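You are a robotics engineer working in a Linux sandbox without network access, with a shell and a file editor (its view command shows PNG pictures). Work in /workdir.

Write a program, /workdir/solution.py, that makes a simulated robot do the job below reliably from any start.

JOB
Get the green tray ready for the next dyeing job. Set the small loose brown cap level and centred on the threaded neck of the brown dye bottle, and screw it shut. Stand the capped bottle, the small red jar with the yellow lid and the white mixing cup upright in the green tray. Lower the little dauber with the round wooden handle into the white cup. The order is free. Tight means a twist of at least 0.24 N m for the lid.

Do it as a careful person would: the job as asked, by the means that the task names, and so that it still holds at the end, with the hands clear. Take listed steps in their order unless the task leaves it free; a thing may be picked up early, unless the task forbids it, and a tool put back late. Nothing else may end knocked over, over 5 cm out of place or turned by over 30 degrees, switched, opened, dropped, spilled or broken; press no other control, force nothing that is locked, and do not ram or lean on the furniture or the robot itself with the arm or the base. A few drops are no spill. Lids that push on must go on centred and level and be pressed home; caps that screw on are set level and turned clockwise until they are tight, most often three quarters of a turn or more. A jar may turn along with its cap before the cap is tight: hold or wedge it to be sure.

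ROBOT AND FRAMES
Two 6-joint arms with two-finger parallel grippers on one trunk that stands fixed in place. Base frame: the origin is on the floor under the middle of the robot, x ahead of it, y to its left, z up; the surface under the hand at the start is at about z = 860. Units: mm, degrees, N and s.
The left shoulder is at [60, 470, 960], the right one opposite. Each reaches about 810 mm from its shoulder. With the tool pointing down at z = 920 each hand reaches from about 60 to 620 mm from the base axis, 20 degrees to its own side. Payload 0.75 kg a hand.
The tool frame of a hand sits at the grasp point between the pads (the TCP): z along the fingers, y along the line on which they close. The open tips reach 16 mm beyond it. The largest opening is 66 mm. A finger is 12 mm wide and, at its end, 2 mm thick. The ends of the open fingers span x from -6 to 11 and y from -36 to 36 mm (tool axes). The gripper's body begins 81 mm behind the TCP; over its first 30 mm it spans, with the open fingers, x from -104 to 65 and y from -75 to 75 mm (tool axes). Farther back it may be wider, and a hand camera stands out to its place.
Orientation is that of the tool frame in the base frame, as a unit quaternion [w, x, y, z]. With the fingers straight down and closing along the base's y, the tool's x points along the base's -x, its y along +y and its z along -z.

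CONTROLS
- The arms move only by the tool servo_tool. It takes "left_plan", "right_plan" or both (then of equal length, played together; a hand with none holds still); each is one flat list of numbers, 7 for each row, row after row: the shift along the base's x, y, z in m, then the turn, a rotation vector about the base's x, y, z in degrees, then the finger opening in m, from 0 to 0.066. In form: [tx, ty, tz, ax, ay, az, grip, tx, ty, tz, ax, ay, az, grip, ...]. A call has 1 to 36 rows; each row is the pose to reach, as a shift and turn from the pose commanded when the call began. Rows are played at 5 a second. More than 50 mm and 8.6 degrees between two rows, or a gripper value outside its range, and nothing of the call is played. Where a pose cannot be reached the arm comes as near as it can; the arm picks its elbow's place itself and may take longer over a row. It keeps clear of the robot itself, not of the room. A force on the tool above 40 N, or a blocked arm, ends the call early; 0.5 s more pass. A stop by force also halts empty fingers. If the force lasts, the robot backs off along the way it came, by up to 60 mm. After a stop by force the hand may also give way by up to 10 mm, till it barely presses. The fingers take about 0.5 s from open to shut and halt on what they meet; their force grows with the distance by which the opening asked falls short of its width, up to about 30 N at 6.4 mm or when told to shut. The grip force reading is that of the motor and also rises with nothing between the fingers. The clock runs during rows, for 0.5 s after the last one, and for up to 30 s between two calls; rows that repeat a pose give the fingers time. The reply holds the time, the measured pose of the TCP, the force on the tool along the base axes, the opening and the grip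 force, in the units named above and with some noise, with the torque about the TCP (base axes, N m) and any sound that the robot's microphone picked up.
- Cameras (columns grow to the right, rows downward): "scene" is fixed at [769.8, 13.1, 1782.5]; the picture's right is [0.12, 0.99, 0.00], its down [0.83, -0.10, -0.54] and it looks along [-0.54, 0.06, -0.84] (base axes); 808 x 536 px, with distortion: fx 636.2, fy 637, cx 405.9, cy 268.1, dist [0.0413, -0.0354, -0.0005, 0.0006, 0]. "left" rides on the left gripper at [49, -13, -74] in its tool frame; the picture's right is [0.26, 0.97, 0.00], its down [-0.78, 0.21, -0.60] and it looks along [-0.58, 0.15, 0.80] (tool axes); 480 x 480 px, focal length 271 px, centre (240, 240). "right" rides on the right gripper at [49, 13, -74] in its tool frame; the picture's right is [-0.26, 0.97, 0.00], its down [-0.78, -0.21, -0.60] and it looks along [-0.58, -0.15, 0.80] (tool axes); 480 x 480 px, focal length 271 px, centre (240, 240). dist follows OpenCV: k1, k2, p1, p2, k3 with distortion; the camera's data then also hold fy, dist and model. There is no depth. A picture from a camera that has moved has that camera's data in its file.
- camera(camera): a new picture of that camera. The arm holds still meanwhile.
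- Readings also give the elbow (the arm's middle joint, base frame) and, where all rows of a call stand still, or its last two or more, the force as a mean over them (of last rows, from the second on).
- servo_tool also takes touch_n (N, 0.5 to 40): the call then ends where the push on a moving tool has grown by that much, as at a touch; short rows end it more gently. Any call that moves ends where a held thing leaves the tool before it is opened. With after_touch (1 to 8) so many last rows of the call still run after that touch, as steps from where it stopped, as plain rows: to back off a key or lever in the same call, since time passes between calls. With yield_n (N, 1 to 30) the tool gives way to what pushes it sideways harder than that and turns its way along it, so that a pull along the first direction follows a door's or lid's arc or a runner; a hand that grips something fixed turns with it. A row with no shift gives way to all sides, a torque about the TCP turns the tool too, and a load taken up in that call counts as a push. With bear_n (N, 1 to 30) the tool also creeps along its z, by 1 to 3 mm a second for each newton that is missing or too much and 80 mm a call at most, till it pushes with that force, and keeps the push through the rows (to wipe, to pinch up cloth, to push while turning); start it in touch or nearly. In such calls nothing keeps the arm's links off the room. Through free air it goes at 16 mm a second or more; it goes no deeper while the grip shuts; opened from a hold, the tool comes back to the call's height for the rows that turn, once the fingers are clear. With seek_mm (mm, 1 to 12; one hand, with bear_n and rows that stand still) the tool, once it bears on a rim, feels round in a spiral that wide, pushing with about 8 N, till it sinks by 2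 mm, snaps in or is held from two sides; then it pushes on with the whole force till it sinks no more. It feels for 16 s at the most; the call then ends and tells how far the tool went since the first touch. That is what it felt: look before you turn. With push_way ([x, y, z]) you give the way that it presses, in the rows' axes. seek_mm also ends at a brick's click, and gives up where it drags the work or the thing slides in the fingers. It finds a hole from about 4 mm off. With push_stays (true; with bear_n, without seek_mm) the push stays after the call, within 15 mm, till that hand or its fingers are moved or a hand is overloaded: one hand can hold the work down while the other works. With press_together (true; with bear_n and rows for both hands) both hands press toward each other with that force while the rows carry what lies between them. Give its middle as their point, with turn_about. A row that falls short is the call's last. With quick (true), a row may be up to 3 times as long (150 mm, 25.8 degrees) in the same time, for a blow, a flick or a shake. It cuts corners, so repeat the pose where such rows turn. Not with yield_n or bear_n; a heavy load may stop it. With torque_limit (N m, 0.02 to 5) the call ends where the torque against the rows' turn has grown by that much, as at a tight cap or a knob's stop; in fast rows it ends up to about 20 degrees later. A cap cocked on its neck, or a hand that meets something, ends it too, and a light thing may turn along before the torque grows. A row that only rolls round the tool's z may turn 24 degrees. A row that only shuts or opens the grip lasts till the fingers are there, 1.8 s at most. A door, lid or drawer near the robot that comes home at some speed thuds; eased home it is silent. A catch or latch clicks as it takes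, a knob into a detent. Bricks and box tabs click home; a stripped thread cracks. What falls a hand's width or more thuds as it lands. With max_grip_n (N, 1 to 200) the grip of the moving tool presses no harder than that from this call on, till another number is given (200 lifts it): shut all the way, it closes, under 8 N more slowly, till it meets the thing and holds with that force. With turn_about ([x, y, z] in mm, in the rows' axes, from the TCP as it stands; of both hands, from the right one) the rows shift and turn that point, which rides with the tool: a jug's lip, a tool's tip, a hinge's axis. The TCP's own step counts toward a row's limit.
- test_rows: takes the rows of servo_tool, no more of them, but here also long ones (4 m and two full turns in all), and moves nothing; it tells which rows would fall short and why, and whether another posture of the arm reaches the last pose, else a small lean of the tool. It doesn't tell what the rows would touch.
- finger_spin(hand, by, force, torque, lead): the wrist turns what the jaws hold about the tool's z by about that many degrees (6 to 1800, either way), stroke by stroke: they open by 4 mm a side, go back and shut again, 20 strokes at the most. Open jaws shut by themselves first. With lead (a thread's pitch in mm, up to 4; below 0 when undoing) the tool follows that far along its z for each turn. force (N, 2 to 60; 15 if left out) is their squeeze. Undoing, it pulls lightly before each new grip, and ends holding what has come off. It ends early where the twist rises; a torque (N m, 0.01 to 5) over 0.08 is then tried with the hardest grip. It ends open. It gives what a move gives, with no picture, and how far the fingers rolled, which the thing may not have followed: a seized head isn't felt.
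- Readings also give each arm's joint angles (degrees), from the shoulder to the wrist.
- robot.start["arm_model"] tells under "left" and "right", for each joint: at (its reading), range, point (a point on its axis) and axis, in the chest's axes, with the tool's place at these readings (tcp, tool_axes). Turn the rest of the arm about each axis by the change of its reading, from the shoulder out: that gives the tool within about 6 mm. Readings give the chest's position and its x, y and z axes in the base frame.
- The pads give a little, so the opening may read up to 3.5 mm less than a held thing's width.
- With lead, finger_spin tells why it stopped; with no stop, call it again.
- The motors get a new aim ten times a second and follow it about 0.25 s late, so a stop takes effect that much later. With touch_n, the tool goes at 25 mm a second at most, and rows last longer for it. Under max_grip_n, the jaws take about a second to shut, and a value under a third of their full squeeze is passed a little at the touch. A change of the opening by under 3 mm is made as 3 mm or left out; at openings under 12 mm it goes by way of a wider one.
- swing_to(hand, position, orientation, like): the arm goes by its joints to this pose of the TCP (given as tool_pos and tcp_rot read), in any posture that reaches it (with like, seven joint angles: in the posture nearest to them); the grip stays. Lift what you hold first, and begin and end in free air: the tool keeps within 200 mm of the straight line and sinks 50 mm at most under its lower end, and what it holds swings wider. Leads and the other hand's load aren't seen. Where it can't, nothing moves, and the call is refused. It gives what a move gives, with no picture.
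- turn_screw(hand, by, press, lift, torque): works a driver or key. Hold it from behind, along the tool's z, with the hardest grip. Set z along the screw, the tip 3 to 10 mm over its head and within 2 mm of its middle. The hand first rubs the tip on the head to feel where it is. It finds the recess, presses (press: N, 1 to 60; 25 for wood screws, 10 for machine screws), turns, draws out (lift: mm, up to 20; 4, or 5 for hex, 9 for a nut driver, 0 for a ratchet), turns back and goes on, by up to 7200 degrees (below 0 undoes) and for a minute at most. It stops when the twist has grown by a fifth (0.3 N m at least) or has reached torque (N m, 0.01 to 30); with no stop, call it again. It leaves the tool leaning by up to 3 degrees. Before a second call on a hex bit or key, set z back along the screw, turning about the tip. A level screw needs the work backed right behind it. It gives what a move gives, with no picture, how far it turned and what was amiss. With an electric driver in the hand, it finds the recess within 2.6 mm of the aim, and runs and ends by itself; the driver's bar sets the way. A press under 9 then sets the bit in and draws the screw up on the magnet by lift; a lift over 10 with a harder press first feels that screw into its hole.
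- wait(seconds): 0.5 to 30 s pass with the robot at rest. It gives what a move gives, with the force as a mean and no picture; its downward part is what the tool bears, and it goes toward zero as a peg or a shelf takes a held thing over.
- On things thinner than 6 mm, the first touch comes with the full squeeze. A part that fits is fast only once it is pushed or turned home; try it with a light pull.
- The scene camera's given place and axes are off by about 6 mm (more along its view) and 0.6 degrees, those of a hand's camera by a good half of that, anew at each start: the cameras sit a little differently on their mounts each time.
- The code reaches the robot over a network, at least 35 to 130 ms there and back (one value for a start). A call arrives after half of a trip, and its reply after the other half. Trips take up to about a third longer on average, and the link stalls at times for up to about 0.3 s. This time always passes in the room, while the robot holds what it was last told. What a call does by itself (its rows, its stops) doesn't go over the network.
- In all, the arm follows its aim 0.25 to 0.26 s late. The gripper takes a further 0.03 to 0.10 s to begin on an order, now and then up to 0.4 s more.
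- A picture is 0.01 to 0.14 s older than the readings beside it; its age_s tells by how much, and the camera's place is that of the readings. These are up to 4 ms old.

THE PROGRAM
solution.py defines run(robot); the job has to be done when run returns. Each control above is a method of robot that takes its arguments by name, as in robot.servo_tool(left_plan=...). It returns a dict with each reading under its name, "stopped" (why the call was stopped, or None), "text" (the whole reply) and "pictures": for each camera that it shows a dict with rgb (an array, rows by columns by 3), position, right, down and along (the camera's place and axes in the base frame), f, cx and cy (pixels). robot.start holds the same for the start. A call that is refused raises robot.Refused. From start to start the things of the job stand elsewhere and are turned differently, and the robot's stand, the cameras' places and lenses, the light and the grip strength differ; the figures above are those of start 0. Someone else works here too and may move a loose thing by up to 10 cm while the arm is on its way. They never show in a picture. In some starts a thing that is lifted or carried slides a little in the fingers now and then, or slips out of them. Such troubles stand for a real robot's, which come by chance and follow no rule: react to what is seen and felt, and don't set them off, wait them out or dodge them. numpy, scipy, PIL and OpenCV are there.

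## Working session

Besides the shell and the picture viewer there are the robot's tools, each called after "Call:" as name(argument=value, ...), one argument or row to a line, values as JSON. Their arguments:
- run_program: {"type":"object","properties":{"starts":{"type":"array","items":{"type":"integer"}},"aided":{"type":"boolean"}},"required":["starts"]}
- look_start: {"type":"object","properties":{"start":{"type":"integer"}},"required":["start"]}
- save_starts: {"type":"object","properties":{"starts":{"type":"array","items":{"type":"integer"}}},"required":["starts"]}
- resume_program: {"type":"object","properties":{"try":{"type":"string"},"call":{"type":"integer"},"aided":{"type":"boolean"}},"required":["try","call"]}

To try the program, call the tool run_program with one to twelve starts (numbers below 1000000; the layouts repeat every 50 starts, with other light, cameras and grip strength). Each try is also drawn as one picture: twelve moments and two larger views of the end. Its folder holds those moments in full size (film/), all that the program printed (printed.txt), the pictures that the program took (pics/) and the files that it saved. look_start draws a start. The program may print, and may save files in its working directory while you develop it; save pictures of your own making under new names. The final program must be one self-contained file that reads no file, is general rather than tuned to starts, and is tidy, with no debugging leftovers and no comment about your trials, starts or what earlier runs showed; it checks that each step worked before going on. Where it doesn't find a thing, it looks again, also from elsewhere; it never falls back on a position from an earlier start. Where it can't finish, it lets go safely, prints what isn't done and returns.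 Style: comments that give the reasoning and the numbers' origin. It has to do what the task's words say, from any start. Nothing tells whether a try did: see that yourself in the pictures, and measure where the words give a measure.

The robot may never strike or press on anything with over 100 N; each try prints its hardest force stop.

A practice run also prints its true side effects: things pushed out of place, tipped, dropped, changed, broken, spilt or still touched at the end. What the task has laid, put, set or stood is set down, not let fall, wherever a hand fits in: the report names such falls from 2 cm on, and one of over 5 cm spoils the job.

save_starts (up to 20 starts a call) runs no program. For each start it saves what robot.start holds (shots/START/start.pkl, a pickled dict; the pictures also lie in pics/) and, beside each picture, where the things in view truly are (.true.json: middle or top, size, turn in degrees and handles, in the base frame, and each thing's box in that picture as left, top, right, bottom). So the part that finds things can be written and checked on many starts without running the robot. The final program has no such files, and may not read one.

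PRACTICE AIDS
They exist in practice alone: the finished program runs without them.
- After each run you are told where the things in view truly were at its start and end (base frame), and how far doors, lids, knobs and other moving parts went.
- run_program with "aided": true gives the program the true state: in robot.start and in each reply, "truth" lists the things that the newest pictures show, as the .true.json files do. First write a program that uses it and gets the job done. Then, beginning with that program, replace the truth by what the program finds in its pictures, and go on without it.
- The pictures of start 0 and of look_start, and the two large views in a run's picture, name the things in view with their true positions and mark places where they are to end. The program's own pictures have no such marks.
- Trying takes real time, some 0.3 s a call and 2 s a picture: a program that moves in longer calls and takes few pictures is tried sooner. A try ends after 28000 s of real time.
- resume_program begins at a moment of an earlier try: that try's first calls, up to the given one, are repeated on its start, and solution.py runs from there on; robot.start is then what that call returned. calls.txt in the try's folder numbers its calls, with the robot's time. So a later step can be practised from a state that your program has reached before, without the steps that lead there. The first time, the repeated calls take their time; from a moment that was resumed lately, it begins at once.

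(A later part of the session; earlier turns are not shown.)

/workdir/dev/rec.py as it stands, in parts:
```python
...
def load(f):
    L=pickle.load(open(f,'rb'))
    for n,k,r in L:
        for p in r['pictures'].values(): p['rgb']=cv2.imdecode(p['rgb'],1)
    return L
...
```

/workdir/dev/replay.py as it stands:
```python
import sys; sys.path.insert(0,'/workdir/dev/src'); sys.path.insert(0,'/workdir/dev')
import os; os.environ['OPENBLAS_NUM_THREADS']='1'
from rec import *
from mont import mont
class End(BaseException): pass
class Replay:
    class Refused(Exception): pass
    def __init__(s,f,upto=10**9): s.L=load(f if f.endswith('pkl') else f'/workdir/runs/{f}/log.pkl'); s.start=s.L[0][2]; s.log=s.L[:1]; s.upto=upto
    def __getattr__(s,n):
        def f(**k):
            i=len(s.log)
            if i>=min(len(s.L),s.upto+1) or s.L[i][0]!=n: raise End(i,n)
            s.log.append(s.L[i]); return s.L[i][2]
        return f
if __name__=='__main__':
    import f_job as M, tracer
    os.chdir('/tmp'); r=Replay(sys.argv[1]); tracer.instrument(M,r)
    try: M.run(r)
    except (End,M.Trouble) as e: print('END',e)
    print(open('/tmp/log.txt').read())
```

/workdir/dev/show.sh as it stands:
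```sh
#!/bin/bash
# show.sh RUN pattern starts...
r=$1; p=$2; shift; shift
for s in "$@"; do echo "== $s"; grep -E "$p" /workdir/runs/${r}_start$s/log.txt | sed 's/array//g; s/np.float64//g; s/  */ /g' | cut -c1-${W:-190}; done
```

Call:
resume_program(
  try="021_start17",
  call=101,
  aided=true,
)

```text
start 17: the program ran to its end; ended at 764 s after 251 calls; force stops 0; side effects: none; picture: runs/025_start17/film.png
truly, at the start (base frame, mm): leather dye bottle middle [379.0, 241.0, 924.0], turned -92.0 degrees; finished work tray top [432.0, 50.0, 863.0], turned 90.0 degrees; shoe cream jar middle [600.0, 343.0, 890.0], turned -90.0 degrees; mixing cup middle [357.0, -148.0, 898.0], turned -76.0 degrees; polish dauber middle [302.0, 25.0, 895.0], turned 80.0 degrees; lid middle [287.0, 150.0, 868.0], turned 90.0 degrees; finished work tray middle [432.0, 50.0, 872.0], turned 90.0 degrees; polish tin middle [547.0, -105.0, 872.0], turned -25.0 degrees; polish tin middle [547.0, -20.0, 872.0], turned -61.0 degrees; open polish tin middle [557.0, 180.0, 867.0], turned -90.0 degrees; polish drawer middle [435.0, 216.0, 740.0], slid to 0.0 (shut 0.0, open 336.0); brush drawer middle [435.0, -253.0, 740.0], slid to 0.0 (shut 0.0, open 336.0)
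truly, at the end (base frame, mm): leather dye bottle middle [430.0, 129.0, 928.0], turned -100.0 degrees; finished work tray top [432.0, 50.0, 863.0], turned 90.0 degrees; shoe cream jar middle [432.0, 51.0, 894.0], turned -121.0 degrees; mixing cup middle [428.0, -39.0, 902.0], turned -79.0 degrees; polish dauber middle [430.0, -38.0, 903.0], turned -151.0 degrees; lid middle [430.0, 129.0, 988.0], turned 107.0 degrees
truly, parts that move: polish drawer slides from 0 (shut) to 336 (open) mm: 0 at the start, 0 to 0 on the way, 0 at the end; brush drawer slides from 0 (shut) to 336 (open) mm: 0 at the start, 0 to 0 on the way, 0 at the end; sealer timer dial turns from 0 (shut) to 180 (open) degrees: 0 at the start, 0 to 0 on the way, 0 at the end; foil stamper switch turns from 0 (shut) to 70 (open) degrees: 0 at the start, 0 to 0 on the way, 0 at the end; foil stamper ram slides from 0 (shut) to 40 (open) mm: 0 at the start, 0 to 0 on the way, 0 at the end; dye drawer slides from 0 (shut) to 336 (open) mm: 0 at the start, 0 to 0 on the way, 0 at the end; heel tip drawer slides from 0 (shut) to 336 (open) mm: 0 at the start, 0 to 0 on the way, 0 at the end
Done: bottle shut tight; bottle, jar and cup in the tray; dauber in the cup.
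```

Call:
run_program(
  starts=[8,9,12],
  aided=true,
)

```text
start 8: the program ran to its end; ended at 999 s after 472 calls; force stops 0; side effects: none; picture: runs/026_start8/film.png
truly, at the start (base frame, mm): leather dye bottle middle [421.0, 54.0, 924.0], turned -75.0 degrees; finished work tray top [455.0, -261.0, 863.0], turned 90.0 degrees; shoe cream jar middle [549.0, 86.0, 890.0], turned -165.0 degrees; mixing cup middle [304.0, -330.0, 898.0], turned 150.0 degrees; polish dauber middle [303.0, -234.0, 895.0], turned -5.0 degrees; finished work tray middle [455.0, -261.0, 872.0], turned 90.0 degrees; lid middle [310.0, -161.0, 868.0], turned 90.0 degrees; polish tin middle [570.0, -331.0, 872.0], turned -61.0 degrees; dusty shoe middle [601.0, 570.0, 902.0], turned -86.0 degrees; polish tin middle [570.0, -416.0, 872.0], turned -25.0 degrees; buckle drawer middle [435.0, 485.0, 740.0], slid to 0.0 (shut 0.0, open 336.0); open polish tin middle [580.0, -131.0, 867.0], turned -90.0 degrees; brush drawer middle [435.0, -453.0, 740.0], slid to 0.0 (shut 0.0, open 336.0); button pack middle [720.0, -381.0, 863.0], turned -91.0 degrees; button pack middle [720.0, -286.0, 863.0], turned -92.0 degrees; stiffened felt disc middle [735.0, 586.0, 861.0], turned -90.0 degrees
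truly, at the end (base frame, mm): leather dye bottle middle [456.0, -182.0, 928.0], turned -105.0 degrees; finished work tray top [455.0, -261.0, 863.0], turned 90.0 degrees; shoe cream jar middle [455.0, -260.0, 894.0], turned 157.0 degrees; mixing cup middle [457.0, -336.0, 902.0], turned 105.0 degrees; polish dauber middle [458.0, -336.0, 903.0], turned -44.0 degrees; lid middle [456.0, -182.0, 988.0], turned 176.0 degrees; finished work tray middle [455.0, -261.0, 872.0], turned 90.0 degrees; polish tin middle [570.0, -416.0, 872.0], turned -25.0 degrees; dusty shoe middle [601.0, 570.0, 902.0], turned -86.0 degrees; polish tin middle [570.0, -331.0, 872.0], turned -61.0 degrees; brush drawer middle [435.0, -453.0, 740.0], slid to 0.0 (shut 0.0, open 336.0); buckle drawer middle [435.0, 485.0, 740.0], slid to 0.0 (shut 0.0, open 336.0)
truly, parts that move: buckle drawer slides from 0 (shut) to 336 (open) mm: 0 at the start, 0 to 0 on the way, 0 at the end; brush drawer slides from 0 (shut) to 336 (open) mm: 0 at the start, 0 to 0 on the way, 0 at the end; polish drawer slides from 0 (shut) to 336 (open) mm: 0 at the start, 0 to 0 on the way, 0 at the end; heel tip drawer slides from 0 (shut) to 336 (open) mm: 0 at the start, 0 to 0 on the way, 0 at the end; sealer timer dial turns from 0 (shut) to 180 (open) degrees: 0 at the start, 0 to 0 on the way, 0 at the end; dye drawer slides from 0 (shut) to 336 (open) mm: 0 at the start, 0 to 0 on the way, 0 at the end; sealer arm turns from 0 (shut) to 38 (open) degrees: -0 at the start, -0 to -0 on the way, -0 at the end; ribbon drawer slides from 0 (shut) to 336 (open) mm: 0 at the start, 0 to 0 on the way, 0 at the end
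Looking again: the jar is not seen where it should be.
Done: bottle shut tight; bottle, jar and cup in the tray; dauber in the cup.

start 9: the program ran to its end; ended at 1942 s after 696 calls; force stops 0; side effects: none; picture: runs/026_start9/film.png
truly, at the start (base frame, mm): leather dye bottle middle [346.0, -21.0, 924.0], turned -147.0 degrees; finished work tray top [405.0, -226.0, 863.0], turned 90.0 degrees; shoe cream jar middle [344.0, 73.0, 890.0], turned 163.0 degrees; mixing cup middle [238.0, -404.0, 898.0], turned -39.0 degrees; polish dauber middle [218.0, -274.0, 895.0], turned 11.0 degrees; finished work tray middle [405.0, -226.0, 872.0], turned 90.0 degrees; lid middle [260.0, -126.0, 868.0], turned 90.0 degrees; dusty shoe middle [551.0, 620.0, 902.0], turned -86.0 degrees; polish tin middle [520.0, -381.0, 872.0], turned -25.0 degrees; polish tin middle [520.0, -296.0, 872.0], turned -61.0 degrees
truly, at the end (base frame, mm): leather dye bottle middle [405.0, -143.0, 928.0], turned -161.0 degrees; finished work tray top [405.0, -226.0, 863.0], turned 90.0 degrees; shoe cream jar middle [405.0, -223.0, 894.0], turned 121.0 degrees; mixing cup middle [403.0, -296.0, 902.0], turned -21.0 degrees; polish dauber middle [405.0, -297.0, 903.0], turned -13.0 degrees; polish tin middle [520.0, -381.0, 872.0], turned -25.0 degrees; lid middle [405.0, -143.0, 988.0], turned -145.0 degrees; finished work tray middle [405.0, -226.0, 872.0], turned 90.0 degrees; polish tin middle [520.0, -296.0, 872.0], turned -61.0 degrees
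truly, parts that move: brush drawer slides from 0 (shut) to 336 (open) mm: 0 at the start, 0 to 0 on the way, 0 at the end; sealer timer dial turns from 0 (shut) to 180 (open) degrees: 0 at the start, 0 to 0 on the way, 0 at the end; heel tip drawer slides from 0 (shut) to 336 (open) mm: 0 at the start, 0 to 0 on the way, 0 at the end; polish drawer slides from 0 (shut) to 336 (open) mm: 0 at the start, 0 to 0 on the way, 0 at the end; dye drawer slides from 0 (shut) to 336 (open) mm: 0 at the start, 0 to 0 on the way, 0 at the end; sealer arm turns from 0 (shut) to 38 (open) degrees: -0 at the start, -0 to -0 on the way, -0 at the end
Looking again: the left arm refused a move: row 2 steps farther than a row can; nothing moved.
Looking again: the left arm refused a move: row 2 steps farther than a row can; nothing moved.
Looking again: the left arm refused a move: row 2 steps farther than a row can; nothing moved.
Looking again: the left arm refused a move: row 2 steps farther than a row can; nothing moved.
Looking again: the left arm refused a move: row 2 steps farther than a row can; nothing moved.
Looking again: the left arm refused a move: row 2 steps farther than a row can; nothing moved.
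Looking again: the left arm refused a move: row 2 steps farther than a row can; nothing moved.
Looking again: the left arm refused a move: row 2 steps farther than a row can; nothing moved.
Looking again: the left arm refused a move: row 2 steps farther than a row can; nothing moved.
Looking again: the left arm refused a move: row 2 steps farther than a row can; nothing moved.
Looking again: the left arm refused a move: row 2 steps farther than a row can; nothing moved.
Looking again: the left arm refused a move: row 2 steps farther than a row can; nothing moved.
Looking again: the left arm refused a move: row 2 steps farther than a row can; nothing moved.
Not done: the last check

start 12: the program ran to its end; ended at 1286 s after 387 calls; force stops 0; side effects: polish dauber on the floor; polish dauber was dropped, not set down; picture: runs/026_start12/film.png
truly, at the start (base frame, mm): leather dye bottle middle [456.0, 174.0, 924.0], turned 95.0 degrees; finished work tray top [455.0, -119.0, 863.0], turned 90.0 degrees; shoe cream jar middle [553.0, 118.0, 890.0], turned -129.0 degrees; mixing cup middle [316.0, -301.0, 898.0], turned 128.0 degrees; polish dauber middle [338.0, -141.0, 895.0], turned -104.0 degrees; lid middle [310.0, -19.0, 868.0], turned 90.0 degrees; finished work tray middle [455.0, -119.0, 872.0], turned 90.0 degrees; polish tin middle [570.0, -189.0, 872.0], turned -61.0 degrees; polish tin middle [570.0, -274.0, 872.0], turned -25.0 degrees; open polish tin middle [580.0, 11.0, 867.0], turned -90.0 degrees; polish drawer middle [435.0, 16.0, 740.0], slid to 0.0 (shut 0.0, open 336.0)
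truly, at the end (base frame, mm): leather dye bottle middle [456.0, 174.0, 924.0], turned 95.0 degrees; finished work tray top [455.0, -119.0, 863.0], turned 90.0 degrees; shoe cream jar middle [553.0, 118.0, 890.0], turned -129.0 degrees; mixing cup middle [453.0, -195.0, 902.0], turned 134.0 degrees; dusty shoe middle [601.0, 570.0, 902.0], turned -86.0 degrees; brush drawer middle [435.0, -453.0, 740.0], slid to 0.0 (shut 0.0, open 336.0); polish tin middle [570.0, -274.0, 872.0], turned -25.0 degrees
truly, parts that move: polish drawer slides from 0 (shut) to 336 (open) mm: 0 at the start, 0 to 0 on the way, 0 at the end; brush drawer slides from 0 (shut) to 336 (open) mm: 0 at the start, 0 to 0 on the way, 0 at the end; buckle drawer slides from 0 (shut) to 336 (open) mm: 0 at the start, 0 to 0 on the way, 0 at the end; dye drawer slides from 0 (shut) to 336 (open) mm: 0 at the start, 0 to 0 on the way, 0 at the end; sealer timer dial turns from 0 (shut) to 180 (open) degrees: 0 at the start, 0 to 0 on the way, 0 at the end
Looking again: the right arm did not arrive: stopped in row 9 (right hand): the held thing left the tool; the commanded pose is now the measured one.
Looking again: the dauber is not found.
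Looking again: the dauber is not found.
Looking again: the dauber is not found.
Looking again: the dauber is not found.
Looking again: the dauber is not found.
Looking again: the dauber is not found.
Looking again: the dauber is not found.
Looking again: the dauber is not found.
Looking again: the dauber is not found.
Looking again: the dauber is not found.
Looking again: the dauber is not found.
Looking again: the dauber is not found.
Looking again: the dauber is not found.
Not done: jar, dauber, cap, bottle
the dauber is not found
```

```bash
cd /workdir/dev; W=150 ./show.sh 026 'STEP|TROUBLE in (follow|look|check)|grip' 12 | head -12; ./py - <<'EOF'
from at import *
L=load('/workdir/runs/026_start12/log.pkl')
i=next(i for i,(n,k,r) in enumerate(L) if 'left the tool' in (r.get('stopped') or ''))
for j in range(i-3,i+3):
    n,k,r=L[j]; print(j,n,r.get('time_s'),r.get('right_tool_pos'),r.get('right_width'),r.get('right_grasp_force'),[(t['centre'],t.get('tilt')) for t in r.get('truth',[]) if 'dauber' in t['name']])
print(np.reshape(L[i][1]['right_plan'],(-1,7))[:,:6]*[1000,1000,1000,1,1,1]); print(L[i][2]['text'][-300:]); print(L[i][2]['pictures'].keys(), L[i][2].keys())
EOF
grep -h "left the tool" ../runs/0[12]*/printed.txt | wc -l; W=150 ./show.sh 026 'STEP|TROUBLE in (follow|look|check)|TOPP' 8 9 | head -34; ls ../runs/026_start12/film | head -20
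```

```text
== 12
[25] STEP ('cup', 'right', 0, (0, 0), ([ 453.5, -195.3, 863. ]), 2, (967.0000969025089))
[32] grip right (0,) 3.4 [ 330.6 -329. 922.3 0. -0.4 -0.4]
[50] grip right (22,) 22.0 [ 472.7 -213.2 931.1 0.4 -0. 0. ]
[52] STEP ('dauber', 'right', 0, (0, 0), ([ 453. , -194.4, 870. ]), 5, (1023.000078649939))
[61] grip right (0,) 19.4 [ 338. -139.5 923.5 0.2 0.1 -0.1]
[62] TROUBLE in follow the right arm did not arrive: stopped in row 9 (right hand): the held thing left the tool; the commanded pose is now the measur
[63] grip right (32,) 31.9 [ 339.6 -138.2 1014.1 -0.7 0. -0.1]
59 servo_tool 151.1 [334.8, -145.4, 925.2] 31.9 0.0 [([338.0, -141.0, 895.0], 0)]
60 servo_tool 152.5 [336.6, -143.4, 927.4] 31.9 0.0 [([338.0, -141.0, 895.0], 0)]
61 servo_tool 153.7 [336.7, -143.6, 927.4] 19.4 33.3 [([338.0, -141.0, 895.0], 0)]
62 servo_tool 156.5 [338.2, -142.8, 1018.1] 0.0 25.3 [([182.0, -169.0, 215.0], 120)]
63 servo_tool 157.7 [338.2, -142.8, 1018.1] 31.9 0.0 [([271.0, -264.0, 15.0], 98)]
64 servo_tool 160.5 [341.6, -142.1, 1112.7] 31.9 0.1 [([271.0, -264.0, 15.0], 98)]
[[  1.    1.2  19.2   0.8  -0.6   0.1]
 [  0.8   1.   30.3   0.8  -0.6   0.2]
 [  0.7   0.8  41.4   0.8  -0.6   0.3]
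 [  0.5   0.5  52.5   0.8  -0.6   0.4]
 [  0.3   0.3  63.6   0.8  -0.6   0.5]
 [  0.2   0.1  74.7   0.9  -0.6   0.5]
 [  0.   -0.2  85.7   0.9  -0.6   0.6]
 [  0.3  -0.8  96.8   0.9  -0.6   0.7]
 [  0.2  -1.1 107.9   0.9  -0.6   0.8]
 [  0.2  -1.1 107.9   0.9  -0.6   0.8]
 [  0.2  -1.1 107.9   0.9  -0.6   0.8]
 [ -0.1  -0.5  99.6   0.1   0.1   0.8]]
_elbow: [151.0, -368.8, 1234.0]
right joints allow a turn about the tool's z of: [170.0, -180.0]
chest position: [-0.1, -0.1, 960.0]
chest axes: [[1.0, 0.0, 0.0], [0.0, 1.0, 0.0], [0.0, 0.0, 1.0]]
stopped in row 9 (right hand): the held thing left the tool; the commanded pose is now the measured one
dict_keys([]) dict_keys(['stopped', 'text', 'time_s', 'left_tool_pos', 'left_tcp_rot', 'left_ft_force', 'left_moment', 'left_width', 'left_grasp_force', 'left_joint angles', 'left_elbow', 'right_tool_pos', 'right_tcp_rot', 'right_ft_force', 'right_moment', 'right_width', 'right_grasp_force', 'right_joint angles', 'right_elbow', "right joints allow a turn about the tool's z of", 'chest position', 'chest axes', 'stopped in row 9 (right hand)', 'truth', 'pictures'])
4
== 8
[40] TOPPLED cup [([435.0, -27.0, 892.0], 84)]
[63] STEP ('bottle', 'left', 18, (0, 0), ([415., 180., 860.]), 4, (972.0000044986018))
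[89] STEP ('cup', 'left', -42, (-12, 0), ([335., 300., 860.]), 15, (1000.0))
[144] STEP ('jar', 'left', 30, (0, 0), ([315., 0., 860.]), 4, (905.0001179288288))
[146] TROUBLE in look the jar is not seen where it should be
[171] STEP ('jar', 'right', 36, (0, 0), ([ 451.1, -256.6, 863. ]), 11, (937.9995737932941))
[204] STEP ('cup', 'left', 12, (0, 0), ([315., 0., 860.]), 2, (934.0000082837739))
[235] STEP ('cup', 'right', 12, (0, 0), ([ 451.5, -335.2, 863. ]), 5, (1003.0002504265881))
[271] STEP ('dauber', 'right', 0, (0, 0), ([ 452.4, -333.7, 870. ]), 5, (1023.0003576328218))
[300] STEP ('cap', 'right', 12, (0, 0), ([315., 0., 860.]), 2, (891.0001942354843))
[326] STEP ('left', 0)
[353] STEP ('left', 15)
[386] STEP ('bottle', 'left', 12, (0, 0), ([315., 0., 860.]), 2, (942.0))
[416] STEP ('bottle', 'right', 12, (0, 0), ([ 450.6, -179.7, 863. ]), 4, (974.9986155698701))
== 9
[41] TOPPLED jar [([372.0, 103.0, 890.0], 0)]
[64] STEP ('jar', 'left', 18, (0, 0), ([275., 40., 860.]), 2, (905.0000034621336))
[88] STEP ('jar', 'right', 36, (0, 0), ([ 408.2, -226.4, 863. ]), 14, (994.9989983327748))
[122] STEP ('cup', 'right', 0, (0, 0), ([ 407.7, -304.6, 863. ]), 2, (966.9995056631658))
[152] STEP ('dauber', 'right', 0, (0, 0), ([ 406.5, -300.2, 870. ]), 5, (1022.9996473038647))
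[181] STEP ('bottle', 'right', 12, (0, 0), ([ 275., -240., 860.]), 3, (972.0007493667504))
[212] STEP ('right', 45)
[250] STEP ('right', 0)
[253] TROUBLE in follow the left arm refused a move: row 2 steps farther than a row can; nothing moved
[279] STEP ('right', 0)
[281] TROUBLE in follow the left arm refused a move: row 2 steps farther than a row can; nothing moved
[307] STEP ('right', 0)
[309] TROUBLE in follow the left arm refused a move: row 2 steps farther than a row can; nothing moved
[335] STEP ('right', 0)
[337] TROUBLE in follow the left arm refused a move: row 2 steps farther than a row can; nothing moved
[363] STEP ('right', 0)
[365] TROUBLE in follow the left arm refused a move: row 2 steps farther than a row can; nothing moved
[391] STEP ('right', 0)
00_0s.png
01_23s.png
02_93s.png
03_111s.png
04_165s.png
05_217s.png
06_349s.png
07_464s.png
08_695s.png
09_868s.png
10_1152s.png
11_1286s.png
```

```bash
cd /workdir; ls; ls dev dev/src; cat dev/mode.txt; wc -l dev/src/*; cat dev/src/head.txt; cat dev/src/a_arm.py
```

```text
dev
pics
runs
shots
solution.py
start0
dev:
__pycache__
at.py
ba.pkl
ba.py
build.py
cal.pkl
cal2.pkl
calx.pkl
devrun.py
dump.py
ed.py
fallback.py
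kin.py
lint.py
loads.py
loadtest.py
looks.pkl
looks.py
looks2.py
m0.png
m12.png
m18.png
m6.png
mode.txt
mont.py
mot.py
o1.txt
o2.txt
off.py
offs.pkl
pick.py
py
rec.py
replay.py
seatstat.py
show.sh
shp.py
shp2.py
src
src_v021
stub.sh
summ.py
summ2.py
t1.py
t10.py
t11.py
t12.py
t13.py
t14.py
t15.py
t16.py
t17.py
t18.py
t19.py
t2.py
t20.py
t21.py
t22.py
t23.py
t24.py
t3.py
t4.py
t5.py
t6.py
t7.py
t8.py
t9.py
tracer.py
v.png
v2.png
vis.py
x1.py

dev/src:
__pycache__
a_arm.py
b_shape.py
c_see.py
d_world.py
e_plan.py
f_job.py
head.txt
{'from':'021_start17', 2:[('dauber',60)], 8:[('cup',50)], 9:[('jar',30,75)], 12:['work',('bottle',30,35)]}
      0 dev/src/__pycache__
    321 dev/src/a_arm.py
     90 dev/src/b_shape.py
    195 dev/src/c_see.py
    383 dev/src/d_world.py
    330 dev/src/e_plan.py
    382 dev/src/f_job.py
     18 dev/src/head.txt
   1719 total
"""Gets the green tray ready: caps the dye bottle, stands bottle, jar and cup in the tray, dauber in the cup.

The arms' readings are off by degrees, so the hands are steered by their own
cameras. A survey fits the errors of arms and cameras and the places of all
things to the edges in a dozen pictures; later pictures keep that fit up to
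date. A planner picks hand, tilt and path for each step. Every step is checked
by sight or feel; if a check fails, the load is set down and all is surveyed anew.

Units are mm, degrees and N, in the base frame.
"""
from collections import namedtuple
from contextlib import suppress
from itertools import chain, islice, product

import cv2
import numpy as np
from numpy.linalg import inv, norm
from scipy.spatial.transform import Rotation
import numpy as np
import cv2
from numpy.linalg import inv, norm
from scipy.spatial.transform import Rotation

BENCH = 860.0       # height of the bench top (task sheet)
WIDE = 66.0         # largest finger opening (task sheet)
UP = np.array([0.0, 0.0, 1.0])


class Trouble(Exception):
    """A step did not work out; the text says what was seen or felt."""


# ---------------------------------------------------------------- geometry

def frame(position, rotation=np.eye(3)):
    pose = np.eye(4)
    pose[:3, :3], pose[:3, 3] = rotation, position
    return pose


def nudge(change):
    """The pose of a small change: a shift, then a rotation vector in degrees."""
    return frame(change[:3], cv2.Rodrigues(np.radians(change[3:6]))[0])


def about_z(degrees):
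    c, s = np.cos(np.radians(degrees)), np.sin(np.radians(degrees))
    return np.array([[c, -s, 0], [s, c, 0], [0, 0, 1]])


def about_x(degrees):
    c, s = np.cos(np.radians(degrees)), np.sin(np.radians(degrees))
    return np.array([[1, 0, 0], [0, c, -s], [0, s, c]])


def about_y(degrees):
    c, s = np.cos(np.radians(degrees)), np.sin(np.radians(degrees))
    return np.array([[c, 0, s], [0, 1, 0], [-s, 0, c]])


def carry(pose, points):
    return points @ pose[:3, :3].T + pose[:3, 3]


def angle(y, x):
    return np.degrees(np.arctan2(y, x))


def wrapped(degrees, period=360):
    return (degrees + period / 2) % period - period / 2


def grid(xs, ys):
    return np.stack(np.meshgrid(xs, ys, indexing='ij'), -1).reshape(-1, 2)


def square(half, step):
    """Offsets on a square grid around zero."""
    ticks = np.arange(-round(half / step), round(half / step) + 1) * step
    return grid(ticks, ticks)


# -------------------------------------------------------------------- arms

def aim_at(point, tilt=0.0, roll=0.0):
    """An aim is [x, y, z, tilt, roll, sway] of the true TCP.

    Tilt 0 is straight down and 90 level, away from the shoulder; roll is about
    the tool. Sway, out of the upright plane through the shoulder, is needed
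    only for things that have fallen over.
    """
    return np.r_[point, tilt, roll, 0.0]


def moved(aim, shift):
    return np.r_[aim[:3] + shift, aim[3:]]


def at_level(aim, z):
    return np.r_[aim[:2], z, aim[3:]]


class Arm:
    """One arm: its kinematics, its errors as far as they are known, and its moves."""

    # The upper arm is cranked: its line from shoulder to elbow runs 60 mm
    # aside in 300 mm (arm model).
    CRANK = 11.31
    # Measured friction: how far each joint trails its command, in degrees.
    TRAIL = np.array([0.1, 1.0, 0.55, 0.25, 0.3, 0.1])
    # A wrist bent by less than this is nearly singular: the arm balks at such rows.
    STRAIGHT = 7.0

    def __init__(self, robot, side):
        self.robot, self.side = robot, side
        model = robot.start['arm_model'][side]
        points = np.array(model['point'] + [model['tcp']])[[1, 3, 5, 7]]
        self.shoulder = points[0] + robot.start['chest position']
        self.links = norm(np.diff(points, axis=0), axis=1)
        # One arm is the other's mirror image, so its twisting joints count backwards.
        up = np.sign(model['axis'][0][2])
        self.signs = np.array([up, 1, 1, up, 1, up])
        self.errors = np.zeros(12)   # true minus read: six joint angles, then the pose of the arm's foot
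        self.opening = WIDE
        self.hold = None    # how it grips something, if it does
        self.note(robot.start)
        self.sent = self.read[:3, :3]   # the orientation last commanded
        self.camera = inv(self.read) @ camera_frame(robot.start['pictures'][side])

    def note(self, reply):
        def reading(name):
            return np.array(reply[f'{self.side}_{name}'], float)
        turn = Rotation.from_quat(np.roll(reading('tcp_rot'), -1))
        self.read = frame(reading('tool_pos'), turn.as_matrix())
        self.joints = np.delete(reading('joint angles'), 2) * self.signs
        self.width = float(reading('width'))
        self.elbow = reading('elbow')
        self.force, self.moment = reading('ft_force'), reading('moment')
        # A row that falls short ends the call too, but only the text says so.
        self.stopped = reply.get('stopped') or next(
            (line for line in reply.get('text', '').splitlines() if 'out of reach' in line), None)

    def forward(self, joints):
        upper = about_z(joints[0]) @ about_y(joints[1] + self.CRANK)
        fore = upper @ about_y(joints[2] - self.CRANK)
        tool = fore @ about_z(joints[3]) @ about_y(joints[4]) @ about_z(joints[5])
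        return frame(self.shoulder + self.links @ [upper[:, 2], fore[:, 2], tool[:, 2]], tool)

    def stand(self, errors):
        """From the arm's own idea of the room to the true room."""
        return frame(self.shoulder) @ nudge(errors[6:]) @ frame(-self.shoulder)

    def truly(self, joints, read, errors):
        """Where the tool is when it is read at this pose, given the arm's errors."""
        return self.stand(errors) @ self.forward(joints + errors[:6]) @ inv(self.forward(joints)) @ read

    def heading(self, point):
        return angle(point[1] - self.shoulder[1], point[0] - self.shoulder[0])

    def pose_at(self, aim):
        return frame(aim[:3], about_z(self.heading(aim)) @ about_y(180 - aim[3]) @ about_x(aim[5]) @ about_z(aim[4]))

    def aim_of(self, pose):
        ahead, across, up = about_z(self.heading(pose[:3, 3])).T @ pose[:3, :3]
        return np.r_[pose[:3, 3], angle(ahead[2], -up[2]), angle(across[0], across[1]),
                     angle(-across[2], norm(across[:2]))]

    def solve(self, aim):
        """The joints for an aim, and how far the wrist then is from the shoulder: outwards, and in all."""
        pose, (a, b, c) = self.pose_at(aim), self.links
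        wrist = aim[:3] - c * pose[:3, 2] - self.shoulder
        out, heading = np.hypot(*wrist[:2]), angle(wrist[1], wrist[0])
        bend = np.arccos(np.clip((wrist @ wrist - a * a - b * b) / (2 * a * b), -1, 1))
        lean = angle(out, wrist[2]) - angle(b * np.sin(bend), a + b * np.cos(bend))
        bend = np.degrees(bend)
        tool = (about_z(heading) @ about_y(lean + bend)).T @ pose[:3, :3]
        twist = wrapped(angle(tool[1, 2], tool[0, 2]), 180)
        tool = about_z(-twist) @ tool
        return np.array([heading, lean - self.CRANK, bend + self.CRANK, twist, angle(tool[0, 2], tool[2, 2]),
                         aim[4] + wrapped(angle(tool[1, 0], tool[1, 1]) - aim[4])]), out, norm(wrist)

    def reaches(self, aim):
        """Is the aim well inside the joints' ranges (arm model)?

        With the wrist over 580 mm out the elbow is so straight that its
        friction alone reads as the 40 N that stop a move.
        """
        joints, out, far = self.solve(aim)
        return out > 100 and far < 580 and joints[1] < 66 and -100 < joints[4] < 120 and abs(joints[5]) < 168

    def within_reach(self, aim):
        """The aim with as much more tilt as it takes to reach it."""
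        leaning = (aim + [0, 0, 0, more, 0, 0] for more in range(0, 80, 3))
        return next(filter(self.reaches, leaning), aim)

    def short_of(self, aim, share):
        """On the way to a grasp: at share 1 the tool is 70 mm back and 25 mm higher."""
        return self.within_reach(moved(aim, share * (25 * UP - 70 * self.pose_at(aim)[:3, 2])))

    @property
    def pose(self):
        return self.truly(self.joints, self.read, self.errors)

    @property
    def aim(self):
        return np.r_[self.pose[:3, 3], self.aim_of(inv(self.stand(self.errors)) @ self.pose)[3:]]

    def call(self, control, **arguments):
        try:
            self.note(control(**arguments))
        except self.robot.Refused as refusal:
            raise Trouble(f'the {self.side} arm refused a move: {refusal}') from None

    def play(self, poses, **options):
        """Sends one row for each pose, as the change from the pose now read.

        The command leads the reading by what the arm sags. That lead goes along
        with the arm but not with the roll, or a rolling hand would wobble.
        """
        rows = []
        for pose in poses:
            roll = about_z(self.aim_of(pose)[4] - self.aim_of(self.read)[4])
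            wanted = pose[:3, :3] @ roll.T @ self.read[:3, :3].T @ self.sent @ roll
            rows += [*(pose[:3, 3] - self.read[:3, 3]) / 1000,
                     *Rotation.from_matrix(wanted @ self.sent.T).as_rotvec(degrees=True), self.opening / 1000]
        self.call(self.robot.servo_tool, **{self.side + '_plan': [float(v) for v in rows]}, **options)
        self.sent = self.read[:3, :3] if self.stopped else wanted

    def swing(self, joints):
        """Goes by the joints, as it must to get across the straight wrist."""
        pose = self.forward(joints)
        self.call(self.robot.swing_to, hand=self.side, position=pose[:3, 3].tolist(),
                  orientation=np.roll(Rotation.from_matrix(pose[:3, :3]).as_quat(), 1).tolist(),
                  like=np.insert(joints * self.signs, 2, 0).tolist())
        self.sent = (self.read if self.stopped else pose)[:3, :3]
        self.check_arrival()

    def command_for(self, aim):
        """The joints to ask for. Near the straight wrist the tool tilts a few degrees more or less."""
        aim = np.r_[carry(inv(self.stand(self.errors)), aim[:3]), aim[3:]]
        joints = self.solve(aim)[0] - self.errors[:6]
        side = np.copysign(1, joints[4])
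        while side * joints[4] < self.STRAIGHT and abs(aim[3]) < 100:
            aim[3:] = aim[3] - side, aim[4], 0
            joints = self.solve(aim)[0] - self.errors[:6]
        return joints

    def follow(self, aims):
        """Runs through closely spaced aims."""
        path = [self.joints]
        for joints in map(self.command_for, aims):
            if joints[4] * path[-1][4] < 0:
                self.trace(path[1:])
                self.swing(joints)
                path = [self.joints]
            # A row may span 50 mm and 8.6 degrees, less what the lead for friction takes up.
            change = inv(self.forward(path[-1])) @ self.forward(joints)
            rows = max(np.degrees(Rotation.from_matrix(change[:3, :3]).magnitude()) / 5.5, norm(change[:3, 3]) / 32)
            path.extend(np.linspace(path[-1], joints, int(rows) + 2)[1:])
        self.trace(path[1:])

    def trace(self, path):
        """Plays one row for each set of joints.

        Each joint is led by most of what it trails (all of it would overshoot).
        The last row takes the lead back, so every call starts unstrained.
        """
        for first in range(0, len(path), 30):
            poses, lead, mark = [], np.zeros(6), self.joints
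            for joints in path[first:first + 30]:
                moving = abs(joints - mark) > 0.1   # the readings' step
                lead = np.where(moving, 0.8 * self.TRAIL * np.sign(joints - mark), lead)
                mark = np.where(moving, joints, mark)
                poses.append(self.forward(joints + lead))
            self.play(poses + poses[-1:] * 2 + [self.forward(joints)])
            self.check_arrival()

    def check_arrival(self):
        if self.stopped:
            raise Trouble(f'the {self.side} arm did not arrive: {self.stopped}')

    def move(self, *aims, step=25.0):
        """Goes in straight lines through the aims, step mm a row."""
        self.follow(between([self.aim, *aims], step))

    def settle(self, aim, aside=1.5, height=2.5):
        """Corrects until the TCP is that near the aim; each move scatters by about 1 mm."""
        for _ in range(8):
            miss = self.aim - aim
            if norm(miss[:2]) < aside and abs(miss[2]) < height and norm(miss[3:]) < 1.5:
                return
            self.move(aim, step=10)

    def lower(self, aim, step=4.0):
        """Goes down step by step till the tool lags by 5 mm, or is at the aim.

        The joints are springs of 1 to 3 N/mm, so that lag is a gentle push; it
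        tells of a touch more surely than the force, which is full of friction.
        """
        lag = 0.0
        for _ in range(60):
            height = self.aim[2]
            if height < aim[2] + 1 or lag > 5:
                break
            self.move(at_level(aim, height - step), step=step / 2)
            lag = max(0.0, lag + step - (height - self.aim[2]) - 0.5)

    def twist(self, degrees, pitch=0.0, **options):
        """Turns the wrist alone, sinking by pitch mm a turn; returns how far it got.

        At 6 degrees a row a stop on torque overshoots by only a tenth of a N m or two.
        """
        start, turns = self.joints[5], np.linspace(0, degrees, int(abs(degrees) / 6) + 2)[1:]
        self.play([frame(-UP * pitch * turn / 360) @ self.read @ frame(np.zeros(3), about_z(turn))
                   for turn in turns], **options)
        return self.joints[5] - start

    def holds(self):
        """Is the opening that of the thing? The pads give by up to 3.5 mm (task sheet)."""
        return self.width > 1.2 and abs(self.width - self.hold.grasp.width) < 5

    def grip(self, opening, force=200):
        self.opening = opening
        self.play([self.read] * 2, max_grip_n=force)


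def between(aims, step):
    """Aims along straight lines, at most step mm and step / 5 degrees apart."""
    path = []
    for start, end in zip(aims, aims[1:]):
        change = end - start
        count = int(np.ceil(max(norm(change[:3]), 5 * norm(change[3:]), 0.1) / step))
        path += [start + change * (k + 1) / count for k in range(count)]
    return path


def camera_frame(picture):
    axes = np.transpose([picture['right'], picture['down'], picture['along']])
    return frame(picture['position'], Rotation.from_matrix(axes).as_matrix())wc: dev/src/__pycache__: Is a directory
```

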